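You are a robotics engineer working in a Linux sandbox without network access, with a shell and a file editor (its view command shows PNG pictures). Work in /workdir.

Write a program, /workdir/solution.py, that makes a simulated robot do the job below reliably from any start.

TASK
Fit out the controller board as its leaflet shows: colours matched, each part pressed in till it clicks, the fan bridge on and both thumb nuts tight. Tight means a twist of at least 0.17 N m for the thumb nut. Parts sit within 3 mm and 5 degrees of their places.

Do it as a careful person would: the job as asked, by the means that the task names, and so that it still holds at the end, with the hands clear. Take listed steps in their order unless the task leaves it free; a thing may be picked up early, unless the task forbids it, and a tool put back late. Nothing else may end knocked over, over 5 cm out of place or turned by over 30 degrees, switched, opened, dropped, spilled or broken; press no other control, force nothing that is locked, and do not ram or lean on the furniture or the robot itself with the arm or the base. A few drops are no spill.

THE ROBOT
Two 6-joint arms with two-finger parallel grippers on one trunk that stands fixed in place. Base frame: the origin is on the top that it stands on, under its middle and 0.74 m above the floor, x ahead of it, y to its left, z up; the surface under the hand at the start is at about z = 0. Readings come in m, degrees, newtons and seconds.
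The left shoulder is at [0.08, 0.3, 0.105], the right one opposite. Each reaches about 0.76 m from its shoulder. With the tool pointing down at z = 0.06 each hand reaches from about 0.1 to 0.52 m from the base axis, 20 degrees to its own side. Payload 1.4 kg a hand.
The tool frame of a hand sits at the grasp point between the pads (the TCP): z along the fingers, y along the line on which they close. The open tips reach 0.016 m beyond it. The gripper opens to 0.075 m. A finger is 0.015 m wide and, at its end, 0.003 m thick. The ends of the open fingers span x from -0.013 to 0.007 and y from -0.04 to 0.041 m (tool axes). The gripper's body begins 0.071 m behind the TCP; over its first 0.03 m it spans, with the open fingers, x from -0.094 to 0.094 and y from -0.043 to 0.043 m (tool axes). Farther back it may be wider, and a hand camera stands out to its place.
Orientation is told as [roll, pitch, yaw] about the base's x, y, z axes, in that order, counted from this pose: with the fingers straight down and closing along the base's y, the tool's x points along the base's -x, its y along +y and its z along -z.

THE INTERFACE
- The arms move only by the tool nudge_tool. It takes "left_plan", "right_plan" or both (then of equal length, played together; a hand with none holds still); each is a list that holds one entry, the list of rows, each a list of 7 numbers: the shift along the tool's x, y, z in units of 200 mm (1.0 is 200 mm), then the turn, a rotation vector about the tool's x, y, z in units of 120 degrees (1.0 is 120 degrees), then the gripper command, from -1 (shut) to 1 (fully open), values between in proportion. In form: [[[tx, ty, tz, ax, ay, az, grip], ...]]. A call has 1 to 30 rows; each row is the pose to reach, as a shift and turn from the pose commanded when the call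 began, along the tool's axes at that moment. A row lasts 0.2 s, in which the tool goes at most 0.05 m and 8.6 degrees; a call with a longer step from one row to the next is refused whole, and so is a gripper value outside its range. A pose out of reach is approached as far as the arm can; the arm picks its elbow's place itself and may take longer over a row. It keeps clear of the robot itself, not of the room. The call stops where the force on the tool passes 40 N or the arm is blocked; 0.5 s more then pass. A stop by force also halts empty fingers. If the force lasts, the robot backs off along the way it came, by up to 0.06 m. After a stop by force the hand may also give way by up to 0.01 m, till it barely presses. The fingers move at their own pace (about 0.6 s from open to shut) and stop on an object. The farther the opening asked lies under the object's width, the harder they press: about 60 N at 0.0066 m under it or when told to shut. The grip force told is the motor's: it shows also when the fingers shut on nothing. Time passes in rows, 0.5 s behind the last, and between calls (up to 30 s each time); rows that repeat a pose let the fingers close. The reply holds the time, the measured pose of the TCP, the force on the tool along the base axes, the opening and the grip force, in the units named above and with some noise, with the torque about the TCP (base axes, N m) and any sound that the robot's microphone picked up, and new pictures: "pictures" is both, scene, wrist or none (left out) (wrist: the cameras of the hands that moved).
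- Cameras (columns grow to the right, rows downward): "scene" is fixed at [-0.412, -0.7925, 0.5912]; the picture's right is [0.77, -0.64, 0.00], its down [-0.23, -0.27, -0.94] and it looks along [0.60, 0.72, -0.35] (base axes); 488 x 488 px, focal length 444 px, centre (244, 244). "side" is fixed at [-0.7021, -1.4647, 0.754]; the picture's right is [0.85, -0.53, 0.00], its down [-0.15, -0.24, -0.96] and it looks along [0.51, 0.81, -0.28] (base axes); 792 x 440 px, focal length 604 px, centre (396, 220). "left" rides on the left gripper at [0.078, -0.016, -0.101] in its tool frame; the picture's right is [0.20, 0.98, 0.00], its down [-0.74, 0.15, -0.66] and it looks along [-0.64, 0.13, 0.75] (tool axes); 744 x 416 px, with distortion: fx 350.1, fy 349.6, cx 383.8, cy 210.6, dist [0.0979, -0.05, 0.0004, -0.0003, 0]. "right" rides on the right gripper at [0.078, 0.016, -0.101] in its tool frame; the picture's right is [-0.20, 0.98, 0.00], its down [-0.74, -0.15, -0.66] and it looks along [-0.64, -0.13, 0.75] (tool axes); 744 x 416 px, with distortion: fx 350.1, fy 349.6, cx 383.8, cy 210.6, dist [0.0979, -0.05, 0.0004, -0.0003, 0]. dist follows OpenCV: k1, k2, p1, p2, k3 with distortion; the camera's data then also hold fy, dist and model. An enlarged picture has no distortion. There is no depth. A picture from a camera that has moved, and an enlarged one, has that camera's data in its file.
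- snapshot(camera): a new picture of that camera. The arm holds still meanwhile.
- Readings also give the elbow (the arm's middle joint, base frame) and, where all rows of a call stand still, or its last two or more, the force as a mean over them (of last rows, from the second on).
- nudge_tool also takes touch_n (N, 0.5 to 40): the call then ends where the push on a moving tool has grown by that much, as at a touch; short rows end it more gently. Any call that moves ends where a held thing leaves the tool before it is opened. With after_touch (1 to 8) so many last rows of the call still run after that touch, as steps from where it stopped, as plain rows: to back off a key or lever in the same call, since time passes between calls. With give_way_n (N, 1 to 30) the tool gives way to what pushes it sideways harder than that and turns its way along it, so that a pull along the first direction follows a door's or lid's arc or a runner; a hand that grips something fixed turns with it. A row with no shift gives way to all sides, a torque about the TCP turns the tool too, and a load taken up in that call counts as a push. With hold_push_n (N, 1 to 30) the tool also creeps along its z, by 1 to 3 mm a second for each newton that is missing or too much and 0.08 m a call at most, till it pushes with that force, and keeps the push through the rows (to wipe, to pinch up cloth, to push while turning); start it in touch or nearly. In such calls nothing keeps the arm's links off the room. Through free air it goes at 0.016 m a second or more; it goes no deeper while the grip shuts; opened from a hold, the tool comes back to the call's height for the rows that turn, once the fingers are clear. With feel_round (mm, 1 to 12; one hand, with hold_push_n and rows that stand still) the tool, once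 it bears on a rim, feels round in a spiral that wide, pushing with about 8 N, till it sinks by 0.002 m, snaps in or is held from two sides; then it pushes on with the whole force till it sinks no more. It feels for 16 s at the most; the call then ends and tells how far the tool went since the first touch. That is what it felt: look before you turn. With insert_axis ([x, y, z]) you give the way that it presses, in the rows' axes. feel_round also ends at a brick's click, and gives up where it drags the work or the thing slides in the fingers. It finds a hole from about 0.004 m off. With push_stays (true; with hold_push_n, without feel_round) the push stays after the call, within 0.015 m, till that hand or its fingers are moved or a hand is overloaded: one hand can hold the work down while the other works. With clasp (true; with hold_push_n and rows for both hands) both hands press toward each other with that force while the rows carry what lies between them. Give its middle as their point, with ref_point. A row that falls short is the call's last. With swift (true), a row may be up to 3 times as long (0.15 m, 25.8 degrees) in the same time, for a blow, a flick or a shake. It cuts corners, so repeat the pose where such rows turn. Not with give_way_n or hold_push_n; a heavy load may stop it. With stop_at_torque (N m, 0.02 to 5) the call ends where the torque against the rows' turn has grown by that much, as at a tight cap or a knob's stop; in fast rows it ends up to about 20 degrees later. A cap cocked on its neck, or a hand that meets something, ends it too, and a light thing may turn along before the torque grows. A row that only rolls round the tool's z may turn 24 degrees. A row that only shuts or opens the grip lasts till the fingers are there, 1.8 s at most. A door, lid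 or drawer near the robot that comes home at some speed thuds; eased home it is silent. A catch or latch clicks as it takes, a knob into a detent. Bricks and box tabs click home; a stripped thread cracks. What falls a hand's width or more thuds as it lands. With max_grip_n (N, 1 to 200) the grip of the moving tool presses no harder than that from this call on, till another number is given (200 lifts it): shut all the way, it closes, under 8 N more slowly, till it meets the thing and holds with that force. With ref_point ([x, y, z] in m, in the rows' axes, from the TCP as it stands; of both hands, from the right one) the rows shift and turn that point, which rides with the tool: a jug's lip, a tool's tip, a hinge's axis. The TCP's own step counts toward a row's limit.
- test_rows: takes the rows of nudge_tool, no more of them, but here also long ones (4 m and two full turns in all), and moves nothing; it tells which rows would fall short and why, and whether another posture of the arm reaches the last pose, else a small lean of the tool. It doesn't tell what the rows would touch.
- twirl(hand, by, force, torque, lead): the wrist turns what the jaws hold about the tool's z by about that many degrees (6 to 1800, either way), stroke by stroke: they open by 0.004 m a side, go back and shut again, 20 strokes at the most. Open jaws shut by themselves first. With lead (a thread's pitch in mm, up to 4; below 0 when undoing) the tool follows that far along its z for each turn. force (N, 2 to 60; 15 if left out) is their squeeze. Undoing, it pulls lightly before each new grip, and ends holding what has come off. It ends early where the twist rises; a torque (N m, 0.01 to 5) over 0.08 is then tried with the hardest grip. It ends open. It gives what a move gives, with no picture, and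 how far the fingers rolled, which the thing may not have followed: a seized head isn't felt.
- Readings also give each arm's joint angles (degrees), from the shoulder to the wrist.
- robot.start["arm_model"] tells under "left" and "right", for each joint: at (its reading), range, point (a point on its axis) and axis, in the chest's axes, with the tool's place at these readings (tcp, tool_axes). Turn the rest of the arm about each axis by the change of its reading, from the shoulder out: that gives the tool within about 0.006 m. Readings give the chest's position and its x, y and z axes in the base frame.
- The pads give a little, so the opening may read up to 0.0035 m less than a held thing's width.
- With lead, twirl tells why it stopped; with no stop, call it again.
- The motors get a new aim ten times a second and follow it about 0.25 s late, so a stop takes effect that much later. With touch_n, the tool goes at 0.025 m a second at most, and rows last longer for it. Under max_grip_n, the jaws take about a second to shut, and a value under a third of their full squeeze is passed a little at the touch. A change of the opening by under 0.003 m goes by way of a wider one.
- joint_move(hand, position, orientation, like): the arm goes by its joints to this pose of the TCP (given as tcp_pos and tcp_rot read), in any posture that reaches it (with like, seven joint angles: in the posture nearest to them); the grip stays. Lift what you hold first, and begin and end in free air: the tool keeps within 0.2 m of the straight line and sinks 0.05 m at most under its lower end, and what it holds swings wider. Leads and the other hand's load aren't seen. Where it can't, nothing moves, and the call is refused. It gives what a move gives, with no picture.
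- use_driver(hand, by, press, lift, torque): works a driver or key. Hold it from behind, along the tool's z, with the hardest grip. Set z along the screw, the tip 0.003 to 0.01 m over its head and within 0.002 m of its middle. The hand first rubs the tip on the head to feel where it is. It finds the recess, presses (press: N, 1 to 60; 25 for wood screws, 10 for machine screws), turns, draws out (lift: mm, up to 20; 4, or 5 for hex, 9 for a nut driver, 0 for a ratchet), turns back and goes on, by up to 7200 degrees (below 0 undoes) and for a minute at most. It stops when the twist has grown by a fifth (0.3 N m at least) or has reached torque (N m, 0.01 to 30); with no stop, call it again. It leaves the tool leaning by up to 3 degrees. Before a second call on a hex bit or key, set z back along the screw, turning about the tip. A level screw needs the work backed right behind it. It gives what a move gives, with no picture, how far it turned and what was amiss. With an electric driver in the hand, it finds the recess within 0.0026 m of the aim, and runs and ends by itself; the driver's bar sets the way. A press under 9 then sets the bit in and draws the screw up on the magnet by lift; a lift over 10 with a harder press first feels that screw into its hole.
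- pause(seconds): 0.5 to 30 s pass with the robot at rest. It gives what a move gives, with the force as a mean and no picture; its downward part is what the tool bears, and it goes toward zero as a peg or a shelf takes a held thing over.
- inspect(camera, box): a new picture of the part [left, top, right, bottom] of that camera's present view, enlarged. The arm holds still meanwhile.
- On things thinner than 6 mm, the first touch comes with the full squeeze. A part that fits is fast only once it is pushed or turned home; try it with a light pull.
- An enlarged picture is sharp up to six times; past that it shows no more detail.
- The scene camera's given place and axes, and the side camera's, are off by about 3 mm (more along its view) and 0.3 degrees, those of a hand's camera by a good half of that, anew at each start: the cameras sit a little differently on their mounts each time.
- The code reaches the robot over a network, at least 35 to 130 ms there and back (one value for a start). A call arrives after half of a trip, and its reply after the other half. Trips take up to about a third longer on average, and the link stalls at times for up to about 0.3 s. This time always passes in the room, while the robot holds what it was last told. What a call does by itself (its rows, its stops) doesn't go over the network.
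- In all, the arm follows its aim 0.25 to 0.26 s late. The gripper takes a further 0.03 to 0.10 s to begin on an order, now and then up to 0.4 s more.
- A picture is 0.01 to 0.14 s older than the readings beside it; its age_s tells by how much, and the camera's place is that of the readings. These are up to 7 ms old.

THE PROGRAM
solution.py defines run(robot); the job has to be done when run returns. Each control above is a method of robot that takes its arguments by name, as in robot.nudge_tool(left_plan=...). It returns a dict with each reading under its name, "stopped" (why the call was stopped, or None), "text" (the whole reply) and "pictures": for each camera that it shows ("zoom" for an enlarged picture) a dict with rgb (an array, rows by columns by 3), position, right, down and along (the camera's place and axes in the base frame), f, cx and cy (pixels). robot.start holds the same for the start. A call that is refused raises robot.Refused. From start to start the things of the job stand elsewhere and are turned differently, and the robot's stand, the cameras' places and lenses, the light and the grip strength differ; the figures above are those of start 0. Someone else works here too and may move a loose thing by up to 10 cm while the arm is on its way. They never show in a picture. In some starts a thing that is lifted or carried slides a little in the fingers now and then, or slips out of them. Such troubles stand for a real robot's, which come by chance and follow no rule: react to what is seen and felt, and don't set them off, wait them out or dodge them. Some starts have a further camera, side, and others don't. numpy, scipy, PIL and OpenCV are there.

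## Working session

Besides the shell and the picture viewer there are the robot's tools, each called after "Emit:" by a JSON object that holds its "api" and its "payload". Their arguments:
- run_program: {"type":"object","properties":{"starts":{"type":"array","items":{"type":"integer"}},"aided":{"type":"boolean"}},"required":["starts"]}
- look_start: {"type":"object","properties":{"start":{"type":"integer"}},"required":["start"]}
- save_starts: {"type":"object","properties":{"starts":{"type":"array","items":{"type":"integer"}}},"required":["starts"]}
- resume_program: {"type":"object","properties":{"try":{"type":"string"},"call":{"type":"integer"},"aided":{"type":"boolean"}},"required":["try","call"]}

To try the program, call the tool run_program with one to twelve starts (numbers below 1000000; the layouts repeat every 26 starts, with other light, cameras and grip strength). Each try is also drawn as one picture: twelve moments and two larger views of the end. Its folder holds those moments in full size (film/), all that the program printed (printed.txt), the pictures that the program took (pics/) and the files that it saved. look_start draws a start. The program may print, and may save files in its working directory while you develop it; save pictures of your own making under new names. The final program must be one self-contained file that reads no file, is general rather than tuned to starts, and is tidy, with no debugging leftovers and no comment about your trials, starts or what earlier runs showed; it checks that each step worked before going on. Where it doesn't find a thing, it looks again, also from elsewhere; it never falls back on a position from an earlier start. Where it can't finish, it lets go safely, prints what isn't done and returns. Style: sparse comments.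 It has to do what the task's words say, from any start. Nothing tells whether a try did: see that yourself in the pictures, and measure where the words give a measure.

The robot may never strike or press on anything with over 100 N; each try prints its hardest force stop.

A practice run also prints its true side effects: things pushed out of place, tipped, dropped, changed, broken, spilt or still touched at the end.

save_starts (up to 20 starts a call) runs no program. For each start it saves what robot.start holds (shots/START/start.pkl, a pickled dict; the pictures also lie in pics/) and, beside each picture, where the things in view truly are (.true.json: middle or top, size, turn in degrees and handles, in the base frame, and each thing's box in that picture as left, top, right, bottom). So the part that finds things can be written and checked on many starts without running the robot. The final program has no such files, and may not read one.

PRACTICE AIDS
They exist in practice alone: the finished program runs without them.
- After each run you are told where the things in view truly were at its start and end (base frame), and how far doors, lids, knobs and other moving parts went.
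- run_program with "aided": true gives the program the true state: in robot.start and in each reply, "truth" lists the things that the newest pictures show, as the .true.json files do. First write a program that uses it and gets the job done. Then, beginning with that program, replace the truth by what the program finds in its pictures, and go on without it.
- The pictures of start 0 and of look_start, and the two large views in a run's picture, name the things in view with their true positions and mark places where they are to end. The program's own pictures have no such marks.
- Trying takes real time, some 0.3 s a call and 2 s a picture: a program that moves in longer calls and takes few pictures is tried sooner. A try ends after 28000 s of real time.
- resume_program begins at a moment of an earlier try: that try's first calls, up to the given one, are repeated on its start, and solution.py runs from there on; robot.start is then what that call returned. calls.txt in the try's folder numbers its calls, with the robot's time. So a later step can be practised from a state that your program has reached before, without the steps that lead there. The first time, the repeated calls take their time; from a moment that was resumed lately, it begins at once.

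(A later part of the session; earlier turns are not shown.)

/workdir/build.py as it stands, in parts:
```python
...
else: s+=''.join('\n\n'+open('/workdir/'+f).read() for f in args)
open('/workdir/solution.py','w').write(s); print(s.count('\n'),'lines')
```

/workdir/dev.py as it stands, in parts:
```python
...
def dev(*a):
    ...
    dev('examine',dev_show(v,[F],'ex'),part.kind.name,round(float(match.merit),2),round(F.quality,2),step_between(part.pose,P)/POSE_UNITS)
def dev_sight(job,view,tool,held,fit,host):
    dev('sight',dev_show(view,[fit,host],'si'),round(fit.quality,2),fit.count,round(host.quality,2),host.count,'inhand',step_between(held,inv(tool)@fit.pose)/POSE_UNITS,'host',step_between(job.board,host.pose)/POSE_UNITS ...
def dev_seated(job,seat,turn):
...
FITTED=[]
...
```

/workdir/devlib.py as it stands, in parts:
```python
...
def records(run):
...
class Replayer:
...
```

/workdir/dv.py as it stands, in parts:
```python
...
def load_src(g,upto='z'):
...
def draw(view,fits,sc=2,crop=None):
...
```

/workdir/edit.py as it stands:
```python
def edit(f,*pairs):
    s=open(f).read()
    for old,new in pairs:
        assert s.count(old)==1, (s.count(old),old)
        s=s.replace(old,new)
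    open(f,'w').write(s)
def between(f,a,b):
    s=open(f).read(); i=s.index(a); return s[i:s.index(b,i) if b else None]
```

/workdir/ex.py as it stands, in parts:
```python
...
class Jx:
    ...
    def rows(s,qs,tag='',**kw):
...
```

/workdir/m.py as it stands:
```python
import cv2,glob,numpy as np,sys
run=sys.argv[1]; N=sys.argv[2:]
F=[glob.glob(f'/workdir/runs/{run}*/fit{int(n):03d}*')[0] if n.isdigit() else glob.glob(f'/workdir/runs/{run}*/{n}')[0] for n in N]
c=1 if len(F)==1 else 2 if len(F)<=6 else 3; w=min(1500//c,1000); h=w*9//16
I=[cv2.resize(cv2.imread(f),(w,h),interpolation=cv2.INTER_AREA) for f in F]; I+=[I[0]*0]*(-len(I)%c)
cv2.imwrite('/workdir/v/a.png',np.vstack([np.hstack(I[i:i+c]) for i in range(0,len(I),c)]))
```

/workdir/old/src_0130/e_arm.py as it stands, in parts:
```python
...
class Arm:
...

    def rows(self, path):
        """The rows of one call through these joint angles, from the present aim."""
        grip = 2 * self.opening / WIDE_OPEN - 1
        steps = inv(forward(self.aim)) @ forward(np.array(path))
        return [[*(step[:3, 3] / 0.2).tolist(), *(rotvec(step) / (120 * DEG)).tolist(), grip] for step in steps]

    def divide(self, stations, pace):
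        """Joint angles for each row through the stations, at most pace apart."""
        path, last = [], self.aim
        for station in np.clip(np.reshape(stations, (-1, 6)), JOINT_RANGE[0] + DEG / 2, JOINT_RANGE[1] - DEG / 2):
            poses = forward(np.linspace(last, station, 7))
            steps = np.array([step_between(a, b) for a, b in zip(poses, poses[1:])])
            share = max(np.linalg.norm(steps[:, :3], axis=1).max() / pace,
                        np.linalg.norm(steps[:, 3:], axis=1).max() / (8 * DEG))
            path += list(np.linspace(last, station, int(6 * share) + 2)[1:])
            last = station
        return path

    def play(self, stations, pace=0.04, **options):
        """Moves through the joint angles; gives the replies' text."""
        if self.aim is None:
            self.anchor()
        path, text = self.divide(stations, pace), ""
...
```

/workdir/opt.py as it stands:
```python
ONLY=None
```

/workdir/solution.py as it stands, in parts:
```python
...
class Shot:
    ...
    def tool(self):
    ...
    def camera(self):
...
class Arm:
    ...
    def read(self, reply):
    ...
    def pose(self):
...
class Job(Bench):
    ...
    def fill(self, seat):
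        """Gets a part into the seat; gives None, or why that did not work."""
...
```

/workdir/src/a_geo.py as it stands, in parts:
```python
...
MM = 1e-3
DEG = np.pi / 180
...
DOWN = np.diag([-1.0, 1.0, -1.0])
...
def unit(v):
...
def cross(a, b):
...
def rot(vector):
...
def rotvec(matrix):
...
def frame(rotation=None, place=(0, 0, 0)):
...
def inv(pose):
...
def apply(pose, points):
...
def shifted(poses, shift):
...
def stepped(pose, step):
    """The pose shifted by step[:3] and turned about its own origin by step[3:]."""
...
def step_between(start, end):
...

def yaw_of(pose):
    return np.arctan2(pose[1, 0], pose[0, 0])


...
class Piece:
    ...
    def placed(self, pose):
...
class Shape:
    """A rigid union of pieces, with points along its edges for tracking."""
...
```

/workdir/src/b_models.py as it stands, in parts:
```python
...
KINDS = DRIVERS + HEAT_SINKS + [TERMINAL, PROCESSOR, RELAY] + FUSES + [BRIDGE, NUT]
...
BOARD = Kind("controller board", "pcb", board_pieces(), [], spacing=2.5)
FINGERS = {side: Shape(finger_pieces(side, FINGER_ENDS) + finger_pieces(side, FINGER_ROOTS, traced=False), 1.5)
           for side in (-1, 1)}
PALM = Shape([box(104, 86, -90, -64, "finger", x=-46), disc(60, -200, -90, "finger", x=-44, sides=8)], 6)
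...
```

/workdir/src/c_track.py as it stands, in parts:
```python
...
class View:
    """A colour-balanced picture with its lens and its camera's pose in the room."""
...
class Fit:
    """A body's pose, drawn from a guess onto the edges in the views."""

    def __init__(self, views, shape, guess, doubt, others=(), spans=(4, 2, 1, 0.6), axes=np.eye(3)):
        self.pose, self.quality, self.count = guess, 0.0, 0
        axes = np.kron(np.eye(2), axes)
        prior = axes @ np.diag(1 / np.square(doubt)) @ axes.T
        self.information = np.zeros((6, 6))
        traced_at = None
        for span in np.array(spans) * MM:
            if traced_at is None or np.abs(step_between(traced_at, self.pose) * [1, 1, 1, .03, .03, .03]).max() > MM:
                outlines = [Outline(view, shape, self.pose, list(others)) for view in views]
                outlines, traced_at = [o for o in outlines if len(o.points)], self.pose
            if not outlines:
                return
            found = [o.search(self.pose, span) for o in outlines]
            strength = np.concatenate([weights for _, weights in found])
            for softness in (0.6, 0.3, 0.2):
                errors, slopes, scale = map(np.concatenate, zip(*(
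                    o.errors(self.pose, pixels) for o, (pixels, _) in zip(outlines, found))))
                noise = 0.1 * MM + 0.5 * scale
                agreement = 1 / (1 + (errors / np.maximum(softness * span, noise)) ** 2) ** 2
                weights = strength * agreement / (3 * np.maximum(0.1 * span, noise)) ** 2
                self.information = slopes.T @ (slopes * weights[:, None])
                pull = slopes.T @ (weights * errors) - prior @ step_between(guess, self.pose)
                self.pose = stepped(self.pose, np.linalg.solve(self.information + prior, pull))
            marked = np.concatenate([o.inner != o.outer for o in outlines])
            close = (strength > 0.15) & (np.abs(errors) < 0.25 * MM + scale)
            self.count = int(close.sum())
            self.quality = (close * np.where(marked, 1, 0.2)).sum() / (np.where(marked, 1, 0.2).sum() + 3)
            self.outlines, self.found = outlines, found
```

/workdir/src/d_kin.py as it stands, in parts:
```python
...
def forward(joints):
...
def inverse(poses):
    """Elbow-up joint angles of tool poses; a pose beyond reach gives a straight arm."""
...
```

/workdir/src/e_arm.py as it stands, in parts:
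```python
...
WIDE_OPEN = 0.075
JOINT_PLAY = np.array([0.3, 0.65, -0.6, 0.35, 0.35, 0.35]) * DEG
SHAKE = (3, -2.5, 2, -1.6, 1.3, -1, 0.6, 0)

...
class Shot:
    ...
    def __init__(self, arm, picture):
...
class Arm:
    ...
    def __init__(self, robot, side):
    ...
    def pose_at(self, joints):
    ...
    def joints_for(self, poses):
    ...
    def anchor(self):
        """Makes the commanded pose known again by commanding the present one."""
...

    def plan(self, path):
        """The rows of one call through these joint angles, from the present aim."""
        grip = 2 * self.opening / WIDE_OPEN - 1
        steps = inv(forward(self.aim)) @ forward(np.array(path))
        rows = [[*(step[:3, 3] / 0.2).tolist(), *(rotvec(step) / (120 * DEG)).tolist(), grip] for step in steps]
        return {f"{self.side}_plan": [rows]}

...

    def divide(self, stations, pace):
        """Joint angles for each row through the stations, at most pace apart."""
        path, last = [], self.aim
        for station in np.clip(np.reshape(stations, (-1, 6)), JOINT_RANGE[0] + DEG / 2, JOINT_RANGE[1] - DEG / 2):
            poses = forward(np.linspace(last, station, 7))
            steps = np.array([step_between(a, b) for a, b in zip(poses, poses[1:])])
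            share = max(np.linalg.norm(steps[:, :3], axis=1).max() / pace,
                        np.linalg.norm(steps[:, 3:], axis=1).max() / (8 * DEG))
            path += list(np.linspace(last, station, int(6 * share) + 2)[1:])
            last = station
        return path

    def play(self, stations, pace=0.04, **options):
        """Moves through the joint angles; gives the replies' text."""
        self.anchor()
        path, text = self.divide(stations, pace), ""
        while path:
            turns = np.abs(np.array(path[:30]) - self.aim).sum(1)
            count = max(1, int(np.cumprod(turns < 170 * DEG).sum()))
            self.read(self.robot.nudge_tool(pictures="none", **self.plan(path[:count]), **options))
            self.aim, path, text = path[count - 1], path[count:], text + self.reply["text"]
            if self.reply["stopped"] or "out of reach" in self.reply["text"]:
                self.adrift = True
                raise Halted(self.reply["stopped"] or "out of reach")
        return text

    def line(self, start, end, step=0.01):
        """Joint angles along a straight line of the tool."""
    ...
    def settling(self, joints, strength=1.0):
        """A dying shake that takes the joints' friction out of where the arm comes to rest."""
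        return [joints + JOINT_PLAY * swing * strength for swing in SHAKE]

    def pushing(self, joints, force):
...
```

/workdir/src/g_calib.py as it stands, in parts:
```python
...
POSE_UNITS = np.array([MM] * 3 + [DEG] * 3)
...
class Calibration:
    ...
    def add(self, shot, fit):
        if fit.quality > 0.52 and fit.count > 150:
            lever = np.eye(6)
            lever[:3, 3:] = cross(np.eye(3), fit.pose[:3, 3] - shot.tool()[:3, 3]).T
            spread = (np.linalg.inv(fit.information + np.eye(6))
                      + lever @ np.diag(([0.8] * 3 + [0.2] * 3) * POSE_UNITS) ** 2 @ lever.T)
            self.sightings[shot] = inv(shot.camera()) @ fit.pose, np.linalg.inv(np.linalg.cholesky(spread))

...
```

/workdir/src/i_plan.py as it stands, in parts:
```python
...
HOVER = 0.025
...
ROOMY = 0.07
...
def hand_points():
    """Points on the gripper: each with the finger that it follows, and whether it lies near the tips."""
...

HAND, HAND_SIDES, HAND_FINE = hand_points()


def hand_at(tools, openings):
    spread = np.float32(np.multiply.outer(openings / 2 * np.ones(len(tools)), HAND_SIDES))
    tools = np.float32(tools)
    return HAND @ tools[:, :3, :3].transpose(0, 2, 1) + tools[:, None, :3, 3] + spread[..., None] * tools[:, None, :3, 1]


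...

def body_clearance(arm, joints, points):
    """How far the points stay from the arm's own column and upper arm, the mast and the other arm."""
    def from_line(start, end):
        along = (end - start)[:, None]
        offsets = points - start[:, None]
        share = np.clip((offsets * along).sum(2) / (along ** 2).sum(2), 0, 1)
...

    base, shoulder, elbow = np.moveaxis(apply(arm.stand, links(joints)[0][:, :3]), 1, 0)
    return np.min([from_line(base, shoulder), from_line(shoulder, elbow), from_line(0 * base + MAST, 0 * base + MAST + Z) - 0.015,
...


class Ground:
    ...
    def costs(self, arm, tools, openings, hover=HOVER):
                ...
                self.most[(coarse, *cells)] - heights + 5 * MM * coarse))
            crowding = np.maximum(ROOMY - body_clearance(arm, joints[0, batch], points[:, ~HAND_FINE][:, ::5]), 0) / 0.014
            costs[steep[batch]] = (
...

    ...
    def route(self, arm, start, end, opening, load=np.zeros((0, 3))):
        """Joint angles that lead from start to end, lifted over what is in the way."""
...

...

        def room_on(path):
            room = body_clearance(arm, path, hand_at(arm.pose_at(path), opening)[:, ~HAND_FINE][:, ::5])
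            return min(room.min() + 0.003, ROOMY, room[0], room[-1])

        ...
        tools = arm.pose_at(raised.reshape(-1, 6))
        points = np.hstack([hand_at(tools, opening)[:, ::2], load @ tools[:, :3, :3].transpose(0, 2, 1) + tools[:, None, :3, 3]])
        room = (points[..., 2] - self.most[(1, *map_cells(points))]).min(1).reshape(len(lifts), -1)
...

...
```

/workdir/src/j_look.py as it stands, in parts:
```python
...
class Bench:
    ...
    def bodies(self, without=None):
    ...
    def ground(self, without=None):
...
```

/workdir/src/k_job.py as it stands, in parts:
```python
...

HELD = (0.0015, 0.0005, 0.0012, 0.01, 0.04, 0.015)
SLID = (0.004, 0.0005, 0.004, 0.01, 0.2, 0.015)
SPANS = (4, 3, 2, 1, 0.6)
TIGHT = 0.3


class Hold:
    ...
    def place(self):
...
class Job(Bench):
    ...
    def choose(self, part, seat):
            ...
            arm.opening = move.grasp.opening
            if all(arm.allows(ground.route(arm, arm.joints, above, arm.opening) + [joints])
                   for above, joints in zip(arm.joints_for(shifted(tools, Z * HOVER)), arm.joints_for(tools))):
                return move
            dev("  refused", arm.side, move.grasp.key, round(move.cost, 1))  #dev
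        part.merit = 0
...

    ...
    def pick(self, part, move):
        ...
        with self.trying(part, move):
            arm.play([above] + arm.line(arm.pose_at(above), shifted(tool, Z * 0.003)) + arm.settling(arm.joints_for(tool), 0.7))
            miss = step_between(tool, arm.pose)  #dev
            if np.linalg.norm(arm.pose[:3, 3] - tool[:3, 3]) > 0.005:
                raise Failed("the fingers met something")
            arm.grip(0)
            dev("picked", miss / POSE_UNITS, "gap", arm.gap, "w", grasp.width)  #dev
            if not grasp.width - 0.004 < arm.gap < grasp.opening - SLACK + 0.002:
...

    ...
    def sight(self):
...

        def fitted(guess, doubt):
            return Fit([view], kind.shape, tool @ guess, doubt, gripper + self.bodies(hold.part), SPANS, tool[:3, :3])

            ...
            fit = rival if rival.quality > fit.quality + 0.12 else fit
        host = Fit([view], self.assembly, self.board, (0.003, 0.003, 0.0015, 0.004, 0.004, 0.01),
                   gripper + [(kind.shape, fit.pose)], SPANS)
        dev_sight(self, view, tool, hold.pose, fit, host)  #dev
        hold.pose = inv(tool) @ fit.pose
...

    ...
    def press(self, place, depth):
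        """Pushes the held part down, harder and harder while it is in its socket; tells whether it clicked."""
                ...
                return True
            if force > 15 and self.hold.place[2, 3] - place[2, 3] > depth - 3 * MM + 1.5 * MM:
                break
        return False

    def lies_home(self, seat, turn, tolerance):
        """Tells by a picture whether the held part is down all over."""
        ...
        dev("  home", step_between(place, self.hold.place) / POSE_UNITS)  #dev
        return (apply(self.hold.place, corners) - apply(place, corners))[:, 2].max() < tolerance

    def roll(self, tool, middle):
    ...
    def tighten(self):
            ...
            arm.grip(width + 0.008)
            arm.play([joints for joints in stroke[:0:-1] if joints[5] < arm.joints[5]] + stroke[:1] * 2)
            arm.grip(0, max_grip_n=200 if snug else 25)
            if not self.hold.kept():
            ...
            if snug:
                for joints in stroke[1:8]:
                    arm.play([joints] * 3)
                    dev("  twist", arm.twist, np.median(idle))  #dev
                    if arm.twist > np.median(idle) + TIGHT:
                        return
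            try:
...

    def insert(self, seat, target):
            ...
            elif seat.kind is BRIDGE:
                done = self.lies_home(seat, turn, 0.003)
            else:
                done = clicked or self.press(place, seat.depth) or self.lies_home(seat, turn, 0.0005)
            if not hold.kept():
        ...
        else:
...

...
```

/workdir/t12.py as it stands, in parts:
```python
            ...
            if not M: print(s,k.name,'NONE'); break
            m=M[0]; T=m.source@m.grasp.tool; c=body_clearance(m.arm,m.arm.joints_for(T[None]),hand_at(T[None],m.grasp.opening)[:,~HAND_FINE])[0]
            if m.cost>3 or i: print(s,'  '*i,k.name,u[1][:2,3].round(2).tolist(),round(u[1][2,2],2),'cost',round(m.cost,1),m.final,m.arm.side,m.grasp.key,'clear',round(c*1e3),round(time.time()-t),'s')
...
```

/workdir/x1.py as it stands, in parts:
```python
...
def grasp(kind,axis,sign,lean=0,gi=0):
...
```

View /workdir/v/a.png

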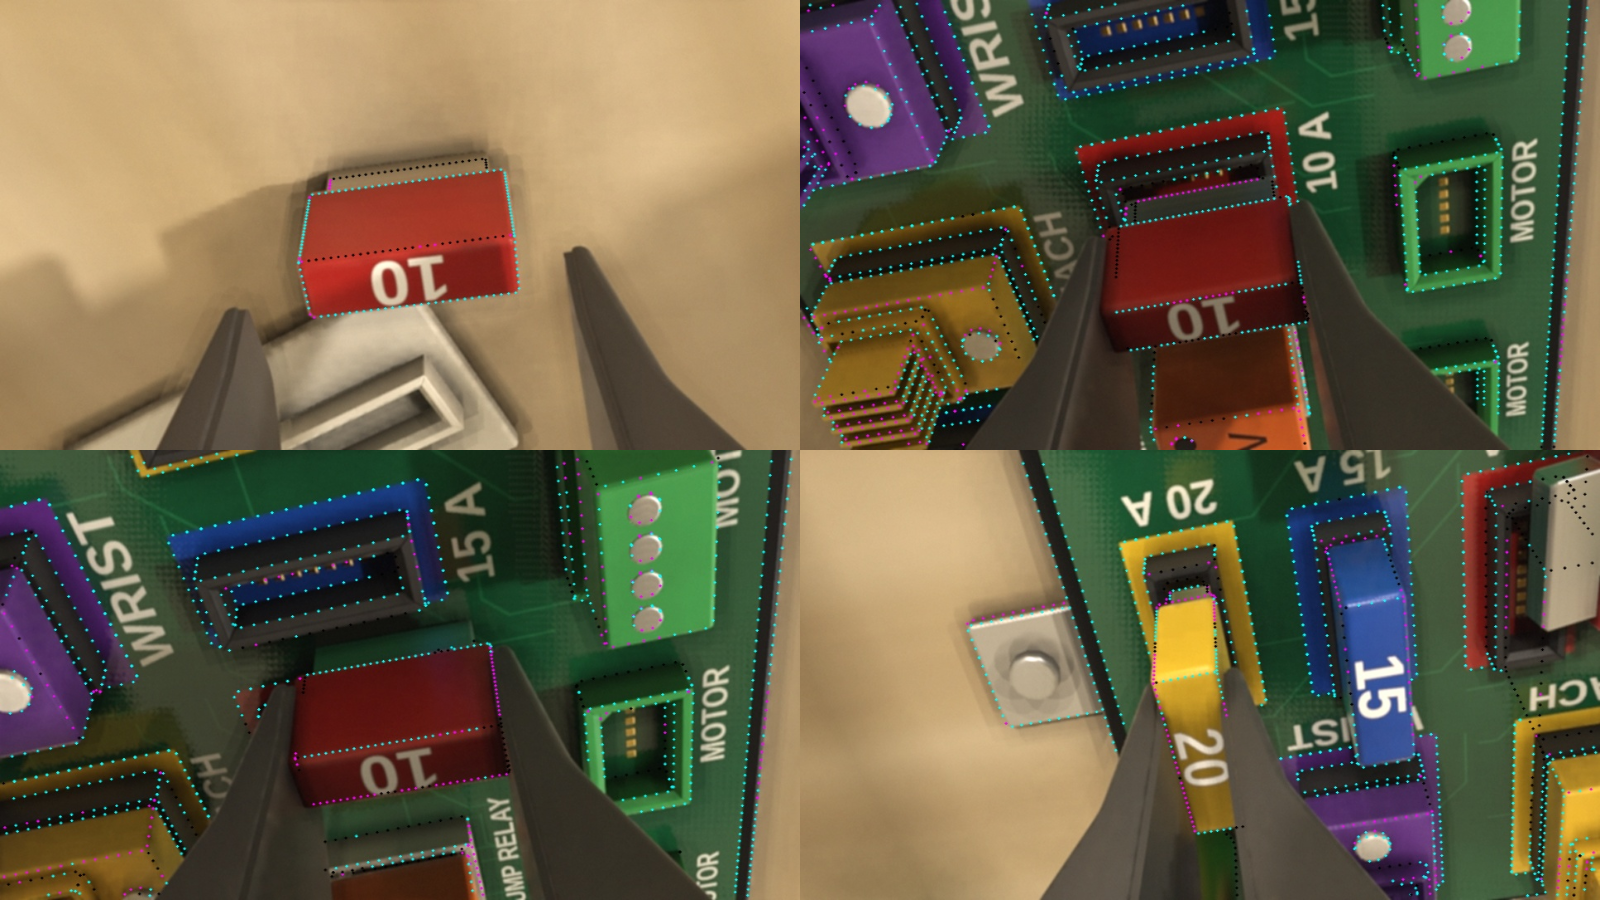

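```bash
cd /workdir
cat > rp.py <<'E'
"""replay: python rp.py RUN CKFROM CKTO -> dumps sight inputs"""
import sys,os
from off import *
run,a,b=sys.argv[1],int(sys.argv[2]),int(sys.argv[3])
R=Replayer(run); g={}
exec(compile(open('/workdir/solution.py').read(),'solution.py','exec'),g)
os.makedirs('/tmp/rp',exist_ok=True); os.chdir('/tmp/rp')
g['ROBOT'][0]=R
job,i=g['restore'](R,f'{R.d}/ck{a:02d}.pkl'); R.i=[r[0] for r in R.L].index(R.n)
S=[]; orig=g['Job'].sight
def sight(self):
    h=self.hold; d=dict(kind=h.part.kind.name,held=h.pose.copy(),width=h.width,board=self.board,fitted=g['FITTED'][:])
    z=h.arm.zoom; sn=h.arm.snapshot
    def keep(f):
        def w(*a):
            s=f(*a); d.update(picture=s.picture,camera=s.camera(),tool=s.tool(),gains=s.arm.gains,gap=s.gap); return s
        return w
    h.arm.zoom=keep(z); h.arm.snapshot=keep(sn)
    try: r=orig(self)
    finally: del h.arm.zoom,h.arm.snapshot
    d['n']=R.n; S.append(d); return r
g['Job'].sight=sight
for i in range(a,b): job.fill(g['SEATS'][i])
pickle.dump(S,open(f'/workdir/v/sights_{run}_{a}.pkl','wb')); print(len(S))
E
python rp.py 021 12 17 & python rp.py 021 0 8; wait
```

```text
11
25
```

```bash
cd /workdir && cat > t17.py <<'E'
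from off import *
import sys
load_src(globals(),'k'); dev=print; K={k.name:k for k in KINDS}
def setup(d):
    kind=K[d['kind']]; tool=d['tool']
    grip=lambda gap:[(FINGERS[s],tool@frame(place=Y*s*gap/2)) for s in FINGERS]+[(PALM,tool)]
    view=View(d['picture'],d['camera'],d['gains'],grip(d['gap']))
    asm=Shape(BOARD.shape.pieces+[p.placed(P) for n,P in d['fitted'] for p in K[n].shape.pieces],2.0)
    return kind,tool,view,grip(d['width']),asm
if __name__=='__main__':
    S=pickle.load(open('v/sights_021_12.pkl','rb')); d=[d for d in S if d['n']==1392][0]
    kind,tool,view,grip,asm=setup(d); ims=[]
    print(d['held'].round(4))
    for dx,dz,turn in ((0,0,0),(-1.5,0,0),(1.5,0,0),(0,0,4),(0,0,-4),(-1,2,4)):
        g=frame(rot(Y*turn*DEG),np.array([dx,0,dz+10])*MM)@frame(place=-10*MM*Z)@d['held']
        F=Fit([view],kind.shape,tool@g,HELD,grip+[(asm,d['board'])],SPANS,tool[:3,:3])
        print(dx,dz,turn,round(F.quality,2),F.count,step_between(d['held'],inv(tool)@F.pose)/POSE_UNITS)
        ims.append(draw(view,[F],2,500))
    cv2.imwrite('v/a.png',np.vstack([np.hstack(ims[:3]),np.hstack(ims[3:])]))
E
python t17.py
```

```text
[[-1.    0.    0.    0.  ]
 [ 0.    1.    0.    0.  ]
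 [ 0.    0.   -1.    0.03]
 [ 0.    0.    0.    1.  ]]
0 0 0 0.43 88 [-0.55 -0.22 -0.53 -0.1   2.4   0.03]
-1.5 0 0 0.41 85 [-1.02 -0.25 -0.12 -0.1   1.24  0.03]
1.5 0 0 0.42 86 [-0.23 -0.2  -0.86 -0.09  2.9   0.02]
0 0 4 0.57 113 [ 0.3  -0.24 -0.68 -0.08  5.26 -0.06]
0 0 -4 0.53 95 [-1.43 -0.18 -0.31 -0.09 -1.44  0.03]
-1 2 4 0.48 99 [-0.86 -0.24  1.38 -0.07  5.3  -0.11]
```

View /workdir/v/a.png

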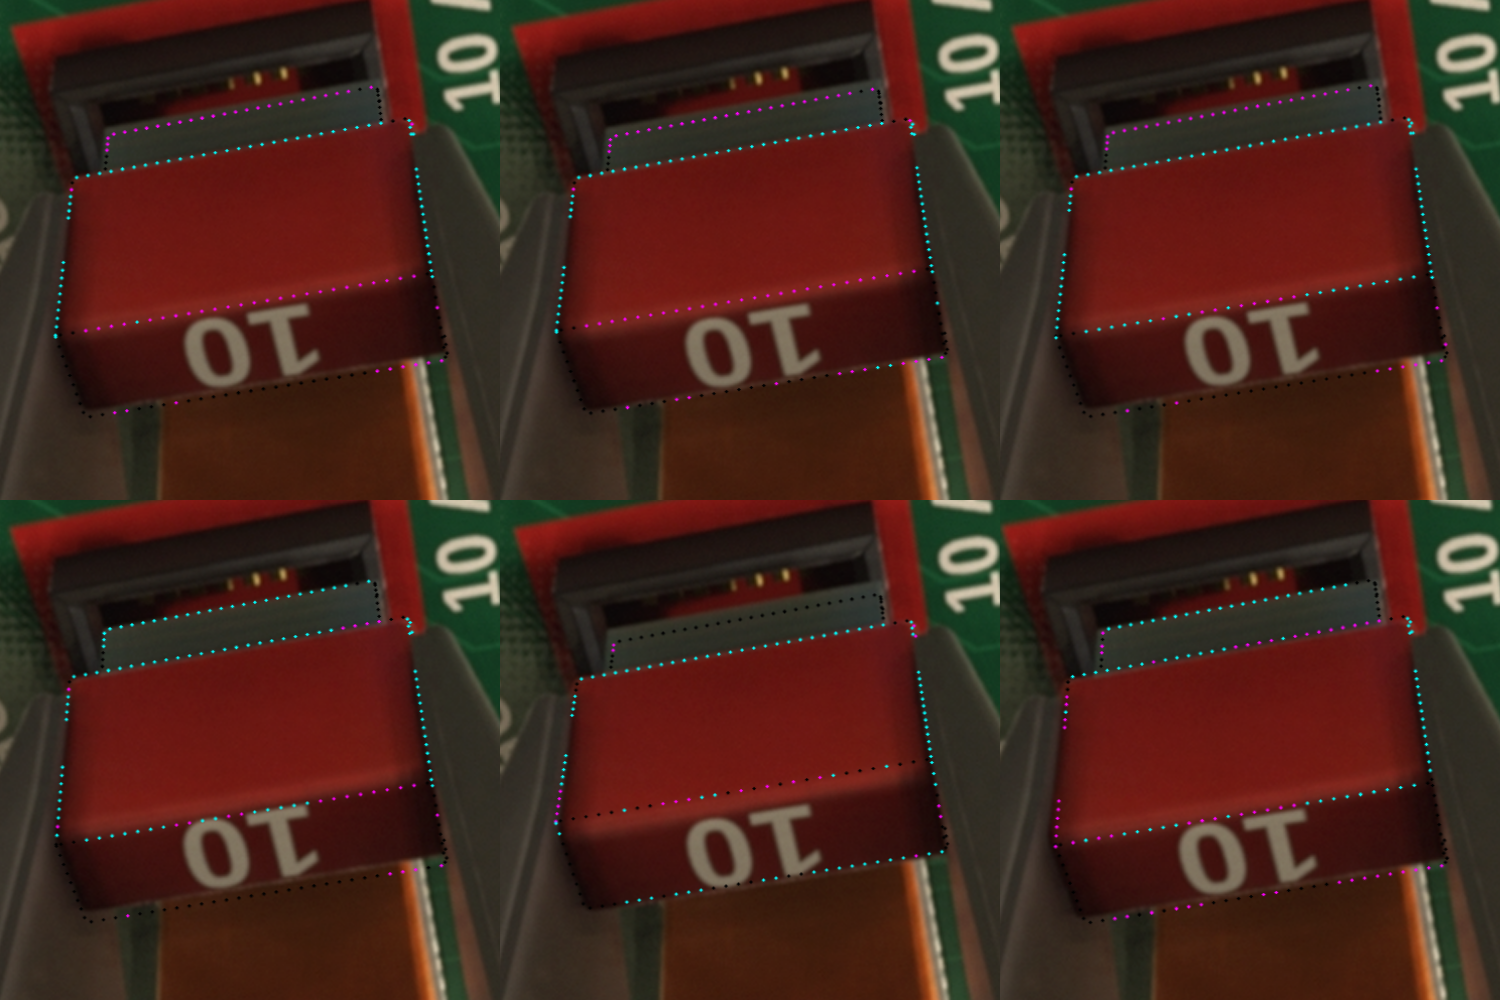

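```bash
cd /workdir && cat > t18.py <<'E'
from off import *
import sys
run=sys.argv[1]
R=Replayer(run); g={}
load_src(g,'e'); globals().update({k:v for k,v in g.items() if not k.startswith('__')})
# integrate commanded poses
def pose(o,s): return frame(Rotation.from_euler('xyz',o[s+'_tcp_rot'],degrees=True).as_matrix()@DOWN,o[s+'_tcp_pos'])
C={}; prev={}
for n,name,kw,o in R.L:
    if name=='joint_move':
        s=kw['hand']; C[s]=frame(Rotation.from_euler('xyz',kw['orientation'],degrees=True).as_matrix()@DOWN,kw['position'])
    if name=='nudge_tool':
        s='left' if 'left_plan' in kw else 'right'; rows=np.array(kw[s+'_plan'][0]); r=rows[-1]
        C[s]=C[s]@frame(rot(r[3:6]*120*DEG),r[:3]*.2)
        foot=frame(place=(.06,.3 if s=='left' else -.3,0)); P=pose(o,s)
        d=np.diff(rows[-7:,:3],axis=0)
        shake=len(rows)>6 and all(d[i]@d[i+1]<0 for i in range(5))
        if shake and n<int(sys.argv[2]): print(n,s[0],'open' if r[6]>-.99 else 'held',(inverse(inv(foot)@P)/DEG).round(0)[1:4],'q err',((inverse(inv(foot)@P)-inverse(inv(foot)@C[s]))/DEG).round(2),(P[:3,3]-C[s][:3,3]).round(4)*1e3)
E
python t18.py 021 300; python t18.py 021 1700 | tail -32
```

```text
81 r open [ 11. 109.  57.] q err [ 0.06  0.08  0.06 -0.08  0.12 -0.01] [ 0.  -0.  -0.6]
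83 r open [ 13. 112.  51.] q err [ 0.12  0.21  0.04  0.1  -0.1   0.16] [-1.2 -0.8 -1.4]
87 r held [36. 73. 67.] q err [-0.05  0.16 -0.21  0.11 -0.23 -0.11] [ 0.1  0.5 -0.3]
101 r open [31. 81. 65.] q err [-0.01  0.1   0.17  0.04  0.12 -0.06] [-0.1 -1.1 -1.6]
103 r open [33. 85. 59.] q err [ 0.16  0.13  0.38 -0.2   0.22  0.02] [-1.1 -1.  -2.8]
106 r held [31. 83. 63.] q err [ 0.03 -0.06  0.17  0.1  -0.07 -0.01] [-1.2 -0.3 -0.2]
121 r open [ 11. 108.  57.] q err [ 0.15  0.32 -0.17  0.11  0.07  0.08] [-0.4  0.4 -0.8]
123 r open [ 13. 112.  52.] q err [ 0.14  0.24 -0.13  0.36 -0.07 -0.05] [-1.3 -0.5 -0.5]
126 r held [25. 91. 61.] q err [-0.03 -0.06  0.3  -0.13 -0.07 -0.18] [-0.8 -0.5 -0.8]
140 r open [56. 41. 53.] q err [ 0.04  0.09  0.09 -0.08  0.02  0.23] [-0.5  0.2 -1.2]
142 r open [58. 42. 50.] q err [0.06 0.47 0.02 0.09 0.07 0.14] [-1.1 -0.5 -4.9]
146 r held [  7. 115.  46.] q err [ 0.24 -0.03  0.28 -0.2   0.32  0.24] [-1.1  0.3 -1.3]
156 r held [  7. 115.  46.] q err [-0.1   0.13  0.01  0.15 -0.03 -0.26] [-0.4 -0.6 -0.8]
166 r held [  7. 115.  46.] q err [ 0.06  0.19  0.07  0.01  0.01 -0.14] [-0.6  0.2 -1.4]
176 r held [  7. 115.  46.] q err [-0.1   0.04  0.05  0.12  0.02 -0.28] [-0.3 -0.8 -0.5]
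188 r held [36. 78. 69.] q err [-0.01 -0.03  0.41 -0.24 -0.13 -0.19] [-1.2 -0.2 -1.6]
200 r open [31. 82. 64.] q err [ 0.02  0.11  0.57 -0.19 -0.01  0.02] [-2.1 -0.2 -3.3]
202 r open [32. 85. 59.] q err [-0.07 -0.26  0.23 -0.03 -0.06 -0.19] [-0.7 -0.5  0.8]
206 r held [ 17. 102.  58.] q err [0.24 0.14 0.16 0.21 0.09 0.18] [-2.2  0.1 -1.4]
222 l open [30. 83. 61.] q err [-0.02  0.31 -0.02  0.08 -0.    0.09] [-0.6  0.2 -2. ]
224 l open [30. 87. 56.] q err [-0.1  -0.03  0.07 -0.22 -0.08 -0.14] [ 0.4 -0.8 -0.1]
227 l held [43. 58. 70.] q err [-0.1   0.47 -0.39  0.23 -0.11 -0.03] [-0.2 -0.6 -1.9]
242 r open [53. 47. 75.] q err [0.06 0.03 0.16 0.19 0.06 0.16] [-1.1 -0.8 -1.3]
244 r open [52. 54. 69.] q err [ 0.03  0.08  0.23  0.19 -0.02  0.01] [-1.4 -1.2 -1.9]
247 r held [41. 65. 79.] q err [ 0.06  0.07 -0.25  0.19  0.17 -0.04] [0.2 0.  0.5]
249 r held [40. 69. 76.] q err [ 0.06 -0.05 -0.49  0.4   0.1  -0.04] [0.4 0.3 2.3]
260 r open [44. 60. 65.] q err [-0.01  0.22  0.16 -0.22 -0.07  0.13] [-0.1  0.2 -2.3]
262 r open [45. 64. 61.] q err [ 0.06  0.13  0.23  0.17 -0.21 -0.16] [-2.  -1.2 -2. ]
266 r held [17. 98. 56.] q err [ 0.01  0.01  0.17  0.01  0.16 -0.05] [-0.5 -0.8 -0.8]
268 r held [17. 99. 55.] q err [ 0.02 -0.37 -0.47  0.52  0.02 -0.1 ] [0.5 0.4 4.2]
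280 r open [ -5. 127.  55.] q err [-0.04  0.23 -0.02  0.06 -0.08  0.14] [-0.3 -0.2 -0.6]
282 r open [ -4. 132.  49.] q err [ 0.09 -0.05  0.23  0.08  0.18  0.11] [-0.8 -1.4 -0.8]
285 r held [21. 93. 62.] q err [0.13 0.07 0.02 0.28 0.02 0.07] [-1.5  0.2 -0.3]
287 r held [21. 95. 60.] q err [ 0.09 -0.15 -0.56  0.59  0.16  0.06] [0.5 0.3 3.2]
285 r held [21. 93. 62.] q err [0.13 0.07 0.02 0.28 0.02 0.07] [-1.5  0.2 -0.3]
287 r held [21. 95. 60.] q err [ 0.09 -0.15 -0.56  0.59  0.16  0.06] [0.5 0.3 3.2]
1314 r open [-10. 129.  57.] q err [ 0.21 -0.01  0.11  0.01  0.02  0.27] [-0.9 -0.6 -0.4]
1316 r open [ -7. 133.  50.] q err [ 0.11 -0.03  0.12  0.19 -0.12  0.02] [-0.9 -1.4 -0.3]
1320 r held [-10. 130.  57.] q err [ 0.3  -0.1   0.23  0.18  0.09  0.16] [-2.3  0.1 -0.8]
1344 l open [29. 80. 61.] q err [ 0.03 -0.31  0.62 -0.15  0.11 -0.01] [-2.   0.6 -0.7]
1346 l open [31. 84. 55.] q err [-0.04 -0.07  0.24 -0.14  0.04 -0.06] [-0.7 -0.2 -0.6]
1350 l held [48. 49. 75.] q err [ 0.02 -0.13  0.55 -0.23  0.06  0.05] [-0.6  0.8 -1.4]
1365 l open [47. 54. 77.] q err [-0.06 -0.27  0.52 -0.15  0.03 -0.27] [-1.4  0.  -0.1]
1367 l open [47. 60. 71.] q err [-0.03 -0.06  0.35 -0.1   0.08  0.04] [-1.1  0.3 -0.9]
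1370 l held [41. 65. 72.] q err [ 0.04  0.03  0.03  0.12 -0.01  0.01] [-0.2  0.7 -0.3]
1386 r open [-23. 138.  61.] q err [-0.03 -0.33  0.28  0.06  0.13 -0.04] [-1.5 -0.1 -0.3]
1388 r open [-21. 143.  54.] q err [ 0.13 -0.04  0.01  0.23  0.12 -0.22] [-0.7  0.3  0.1]
1391 r held [ 11. 108.  57.] q err [ 0.02 -0.03  0.21  0.09  0.03  0.06] [-1.2 -1.  -0.7]
1411 r open [ -8. 126.  59.] q err [ 0.12 -0.24  0.15  0.22  0.03  0.09] [-1.6 -0.   0.2]
1413 r open [ -6. 131.  52.] q err [ 0.2  -0.02  0.16  0.14 -0.01 -0.12] [-1.5  0.4 -0.6]
1416 r held [ 11. 108.  59.] q err [ 0.3  -0.06  0.22  0.29  0.1   0.14] [-2.7  0.1 -0.4]
1430 r open [-30. 141.  66.] q err [ 0.09 -0.01  0.14  0.13 -0.04 -0.01] [-1.2 -0.6 -0.6]
1432 r open [-29. 146.  60.] q err [0.41 0.14 0.02 0.23 0.07 0.36] [-1.6 -0.2 -0.4]
1435 r held [  8. 110.  58.] q err [0.2  0.13 0.05 0.23 0.09 0.23] [-1.6  0.3 -0.7]
1450 r open [50. 50. 76.] q err [ 0.11 -0.25  0.1   0.03  0.19  0.26] [-0.5  0.1  1.6]
1452 r open [50. 55. 71.] q err [ 0.08 -0.04  0.19  0.16  0.03  0.13] [-1.6 -0.3 -0.4]
1455 r held [18. 92. 67.] q err [0.18 0.26 0.24 0.18 0.01 0.21] [-2.3 -0.2 -2.5]
1461 r held [18. 92. 67.] q err [0.14 0.48 0.06 0.11 0.01 0.12] [-1.2  0.2 -2.9]
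1475 r open [35. 77. 66.] q err [0.02 0.   0.06 0.11 0.02 0.11] [-0.8 -0.1 -0.3]
1477 r open [36. 81. 60.] q err [ 0.11 -0.01  0.31 -0.01  0.04 -0.05] [-1.6  0.4 -1.3]
1480 r held [32. 72. 73.] q err [ 0.01  0.23 -0.2   0.25 -0.19 -0.1 ] [-0.6  0.2 -0.9]
1482 r held [31. 74. 70.] q err [ 0.01 -0.06 -0.71  0.68  0.02 -0.1 ] [0.2 0.3 3.6]
1600 r open [34. 78. 65.] q err [ 0.01  0.34 -0.27  0.27  0.04 -0.11] [-0.1 -0.1 -1.2]
1602 r open [35. 82. 59.] q err [ 0.07  0.26  0.19 -0.1  -0.04  0.11] [-1.   0.6 -2.7]
1605 r held [14. 98. 65.] q err [ 0.01  0.26 -0.08 -0.05 -0.1  -0.14] [ 0.4  0.5 -1.1]
1607 r held [ 14. 100.  62.] q err [ 0.03 -0.18 -0.31  0.05 -0.23 -0.28] [1.2 1.3 2.1]
```

```bash
cd /workdir && python - <<'E'
from edit import *
edit('src/e_arm.py',
('''SHAKE = (3,''','''JOINT_SAG = np.array([0, 0.08, 0.15, 0.05, 0, 0]) * DEG
SHAKE = (3,'''),
(between('src/e_arm.py','    def plan(self, path)','    def divide('),'''    def rows(self, path):
        """The rows of one call through these joint angles, from the present aim."""
        rows, turn = [], np.zeros(3)
        for step in inv(forward(self.aim)) @ forward(np.array(path)):
            turn = min((rotvec(step) - laps * 2 * np.pi * unit(rotvec(step)) for laps in (0, 1)),
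                       key=lambda choice: np.linalg.norm(choice - turn))
            rows.append([*step[:3, 3] / 0.2, *turn / (120 * DEG), 2 * self.opening / WIDE_OPEN - 1])
        return np.array(rows)

    def allows(self, stations):
        """False if the robot finds that these joint angles, as read or as they truly are, bring it too near itself."""
        self.anchor()
        path = np.array(stations)[np.unique(np.linspace(0, len(stations) - 1, 30).astype(int))]
        for offsets in (0, self.offsets):
            with contextlib.suppress(self.robot.Refused):
                verdict = self.robot.test_rows(**{f"{self.side}_plan": [self.rows(path + offsets).tolist()]})["text"]
                dev("   ", verdict[:200])  #dev
                if "would meet" in verdict:
                    return False
        return True

'''),
('''            self.read(self.robot.nudge_tool(pictures="none", **self.plan(path[:count]), **options))
''','''            plan = {f"{self.side}_plan": [self.rows(path[:count]).tolist()]}
            self.read(self.robot.nudge_tool(pictures="none", **plan, **options))
'''),
('''        return [joints + JOINT_PLAY * swing * strength for swing in SHAKE]
''','''        return [joints - JOINT_SAG + JOINT_PLAY * swing * strength for swing in SHAKE]

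    def home_in(self, lead, joints):
        """Moves through the lead to the joint angles, and shakes again while the tool rests off its mark."""
        aim = joints
        for _ in range(3):
            self.play(lead + self.settling(aim, 0.75))
            miss = (self.pose - self.pose_at(joints))[:3, 3]
            if not 1.3 * MM < np.linalg.norm(miss * [0.6, 0.6, 1]) < 6 * MM:
                break
            lead, aim = [], aim - (self.joints - joints) / 2
        return miss
'''))
edit('src/i_plan.py',
('''def body_clearance(arm, joints, points):
    """How far the points stay from the arm's own column and upper arm, the mast and the other arm."""
''','''def body_clearance(arm, joints, openings):
    """How far the hand stays from the arm's own column and upper arm, the mast and the other arm."""
'''),
('''    base, shoulder, elbow = np''','''    points = hand_at(arm.pose_at(joints), openings, HAND_SPARSE)
    base, shoulder, elbow = np'''),
('''HAND, HAND_SIDES, HAND_FINE = hand_points()


def hand_at(tools, openings):
    spread = np.float32(np.multiply.outer(openings / 2 * np.ones(len(tools)), HAND_SIDES))
    tools = np.float32(tools)
    return HAND @ tools''','''HAND, HAND_SIDES, HAND_FINE = hand_points()
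HAND_SPARSE = np.flatnonzero(~HAND_FINE)[::5]


def hand_at(tools, openings, which=slice(None)):
    spread = np.float32(np.multiply.outer(openings / 2 * np.ones(len(tools)), HAND_SIDES[which]))
    tools = np.float32(tools)
    return HAND[which] @ tools'''),
('joints[0, batch], points[:, ~HAND_FINE][:, ::5])','joints[0, batch], openings[steep[batch]])'),
('body_clearance(arm, path, hand_at(arm.pose_at(path), opening)[:, ~HAND_FINE][:, ::5])','body_clearance(arm, path, opening)'),
('hand_at(tools, opening)[:, ::2]','hand_at(tools, opening, slice(None, None, 2))'),
)
edit('src/c_track.py',
('''    def __init__(self, views, shape, guess, doubt, others=(), spans=(4, 2, 1, 0.6), axes=np.eye(3)):
        self.pose, self.quality, self.count = guess, 0.0, 0
        axes = np.kron(np.eye(2), axes)
        prior''','''    def __init__(self, views, shape, guess, doubt, others=(), spans=(4, 2, 1, 0.6), axes=np.eye(6), start=None):
        self.pose, self.quality, self.count = guess if start is None else start, 0.0, 0
        prior'''))
edit('src/a_geo.py',
('''def yaw_of(''','''def lever(arm):
    """Turns a step about a point into the step of a pose that lies this far from it."""
    return np.block([[np.eye(3), cross(np.eye(3), arm).T], [np.zeros((3, 3)), np.eye(3)]])


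def yaw_of('''))
edit('src/g_calib.py',
(between('src/g_calib.py','            lever = np.eye(6)','            self.sightings[shot]'),'''            wobble = lever(fit.pose[:3, 3] - shot.tool()[:3, 3]) * ([0.8] * 3 + [0.2] * 3) * POSE_UNITS
            spread = np.linalg.inv(fit.information + np.eye(6)) + wobble @ wobble.T
'''))
edit('src/k_job.py',
('''HELD = (0.0015, 0.0005, 0.0012, 0.01, 0.04, 0.015)
SLID = (0.004, 0.0005, 0.004, 0.01, 0.2, 0.015)''','''HELD = (0.0012, 0.0005, 0.0012, 0.01, 0.035, 0.015)
SLID = (0.0012, 0.0005, 0.003, 0.01, 0.12, 0.015)'''),
('''            if all(arm.allows(ground.route(arm, arm.joints, above, arm.opening) + [joints])
                   for above, joints in zip(arm.joints_for(shifted(tools, Z * HOVER)), arm.joints_for(tools))):
                return move
''','''            ends = zip(arm.joints_for(shifted(tools, Z * HOVER)), arm.joints_for(tools))
            if all(body_clearance(arm, joints[None], arm.opening) > ROOMY
                   or arm.allows(ground.route(arm, arm.joints, above, arm.opening) + [joints]) for above, joints in ends):
                return move
            part.banned.add((arm, move.grasp.key))
'''),
('''            arm.play([above] + arm.line(arm.pose_at(above), shifted(tool, Z * 0.003)) + arm.settling(arm.joints_for(tool), 0.7))
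            miss = step_between(tool, arm.pose)  #dev
            if np.linalg.norm(arm.pose[:3, 3] - tool[:3, 3]) > 0.005:
''','''            miss = arm.home_in([above] + arm.line(arm.pose_at(above), shifted(tool, Z * 0.003)), arm.joints_for(tool))
            if np.linalg.norm(miss * [0.7, 0.7, 1]) > 0.003:
'''),
('dev("picked", miss / POSE_UNITS,','dev("picked", miss / MM,'),
(between('src/k_job.py','        def fitted(guess, doubt):','        host = Fit('),'''        others, guess, pivot = gripper + self.bodies(hold.part), tool @ hold.pose, apply(tool, [0, 0, 0.01])
        axes = lever(guess[:3, 3] - pivot) @ np.kron(np.eye(2), tool[:3, :3])
        fit = Fit([view], kind.shape, guess, HELD, others, SPANS, axes)
        if fit.quality < 0.55:
            slides = [stepped(guess, axes @ [0, 0, slide * MM, 0, turn * DEG, 0]) for turn in (-14, 0, 14) for slide in (0, 4, 8)]
            rival = max((Fit([view], kind.shape, guess, SLID, others, SPANS, axes, start) for start in slides),
                        key=lambda fit: fit.quality)
            dev("  rival", round(fit.quality, 2), round(rival.quality, 2))  #dev
            fit = rival if rival.quality > 1.5 * fit.quality + 0.05 else fit
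'''),
('dev_sight(self, view, tool, hold.pose, fit, host)','dev_sight(self, shot, view, tool, hold.pose, fit, host)'),
('''            if force > 15 and self.hold.place[2, 3] - place[2, 3] > depth - 3 * MM + 1.5 * MM:
                break
''','''            off = (self.hold.place - place)[:3, 3]
            if force < 15 and np.linalg.norm(off[:2]) > 5 * MM or force > 15 and off[2] > depth - 1.5 * MM:
                break
'''),
('''    def lies_home(self, seat, turn, tolerance):''','''    def lies_home(self, seat, turn):'''),
('''        return (apply(self.hold.place, corners) - apply(place, corners))[:, 2].max() < tolerance
''','''        return np.abs(apply(self.hold.place, corners) - apply(place, corners)).max() < 0.0038
'''),
('self.lies_home(seat, turn, 0.003)','self.lies_home(seat, turn)'),
('clicked or self.press(place, seat.depth) or self.lies_home(seat, turn, 0.0005)','clicked or self.press(place, seat.depth)'),
('''            arm.play([joints for joints in stroke[:0:-1] if joints[5] < arm.joints[5]] + stroke[:1] * 2)
''','''            arm.home_in([joints for joints in stroke[:0:-1] if joints[5] < arm.joints[5]], stroke[0])
'''),
('''                for joints in stroke[1:8]:
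                    arm.play([joints] * 3)
                    dev("  twist", arm.twist, np.median(idle))  #dev
                    if arm.twist > np.median(idle) + TIGHT:
''','''                for joints, eased in zip(stroke[1:8], np.linspace(0, 0.06, 7)):
                    arm.play([joints] * 3)
                    dev("  twist", arm.twist, np.median(idle))  #dev
                    if arm.twist > np.median(idle) + TIGHT - eased:
'''),
('TIGHT = 0.3\n','TIGHT = 0.31\n'),
)
edit('dev.py',
('''def dev_sight(job,view,tool,held,fit,host):
''','''def dev_sight(job,shot,view,tool,held,fit,host):
    h=job.hold; pic=dict(shot.picture); pic['rgb']=cv2.imencode('.png',pic['rgb'])[1]
    pickle.dump(dict(i=NP[0]+1,n=ROBOT[0].n,kind=h.part.kind.name,held=held,fit=inv(tool)@fit.pose,host=host.pose,width=h.width,board=job.board,fitted=FITTED[:],picture=pic,camera=shot.camera(),tool=tool,gains=shot.arm.gains,gap=shot.gap,side=shot.arm.side),open('sights.pkl','ab'))
'''))
s=open('t12.py').read().replace("hand_at(T[None],m.grasp.opening)[:,~HAND_FINE]","m.grasp.opening"); open('t12.py','w').write(s)
E
grep -h -o "(row [0-9]*: [^;]*" runs/014*/printed.txt runs/014*/log.txt 2>/dev/null | sed 's/row [0-9]*//' | sort | uniq -c | head; python - <<'E'
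import sys; sys.path.insert(0,'/workdir')
from devlib import *
import re,collections,glob
c=collections.Counter()
for r in ('014','021','015'):
    try: d,L=records(r)
    except Exception as e: print(r,e); continue
    for n,name,kw,o in L:
        for m in re.findall(r'\(row \d+: ([^;]*)',o.get('text','')): c[m]+=1
print(c)
E
ls runs/014*; python build.py dev.py opt.py
```

```text
014 [Errno 2] No such file or directory: '/workdir/runs/014_start0/replies.pkl'
Counter({'joint 6 at its end (1 is at the shoulder)': 307, 'joint 4 at its end (1 is at the shoulder)': 63, 'joint 4, 6 at its end (1 is at the shoulder)': 10, "the arm would meet the robot's body": 10})
calls.txt
film
film.png
pics
printed.txt
self.pkl
solution.py
1953 lines
```

```bash
cd /workdir && python - <<'E'
import pickle,re,collections
d=pickle.load(open('runs/014_start0/self.pkl','rb')); print(type(d),len(d)); 
c=collections.Counter()
for m in re.findall(r'\(row \d+: ([^;]*)',repr(d)): c[m]+=1
print(c); print(repr(d[0])[:400])
E
```

```text
<class 'list'> 2200
Counter({"the arm would meet the robot's body": 780, 'joint 4 at its end (1 is at the shoulder)': 51, 'joint 4, 6 at its end (1 is at the shoulder)': 11, 'the arm would meet the other arm': 11})
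(array([ 0.68111975,  0.09293644,  1.76665439,  1.25375676,  1.53533632,
       -0.89794114]), 'every row is in reach')
```

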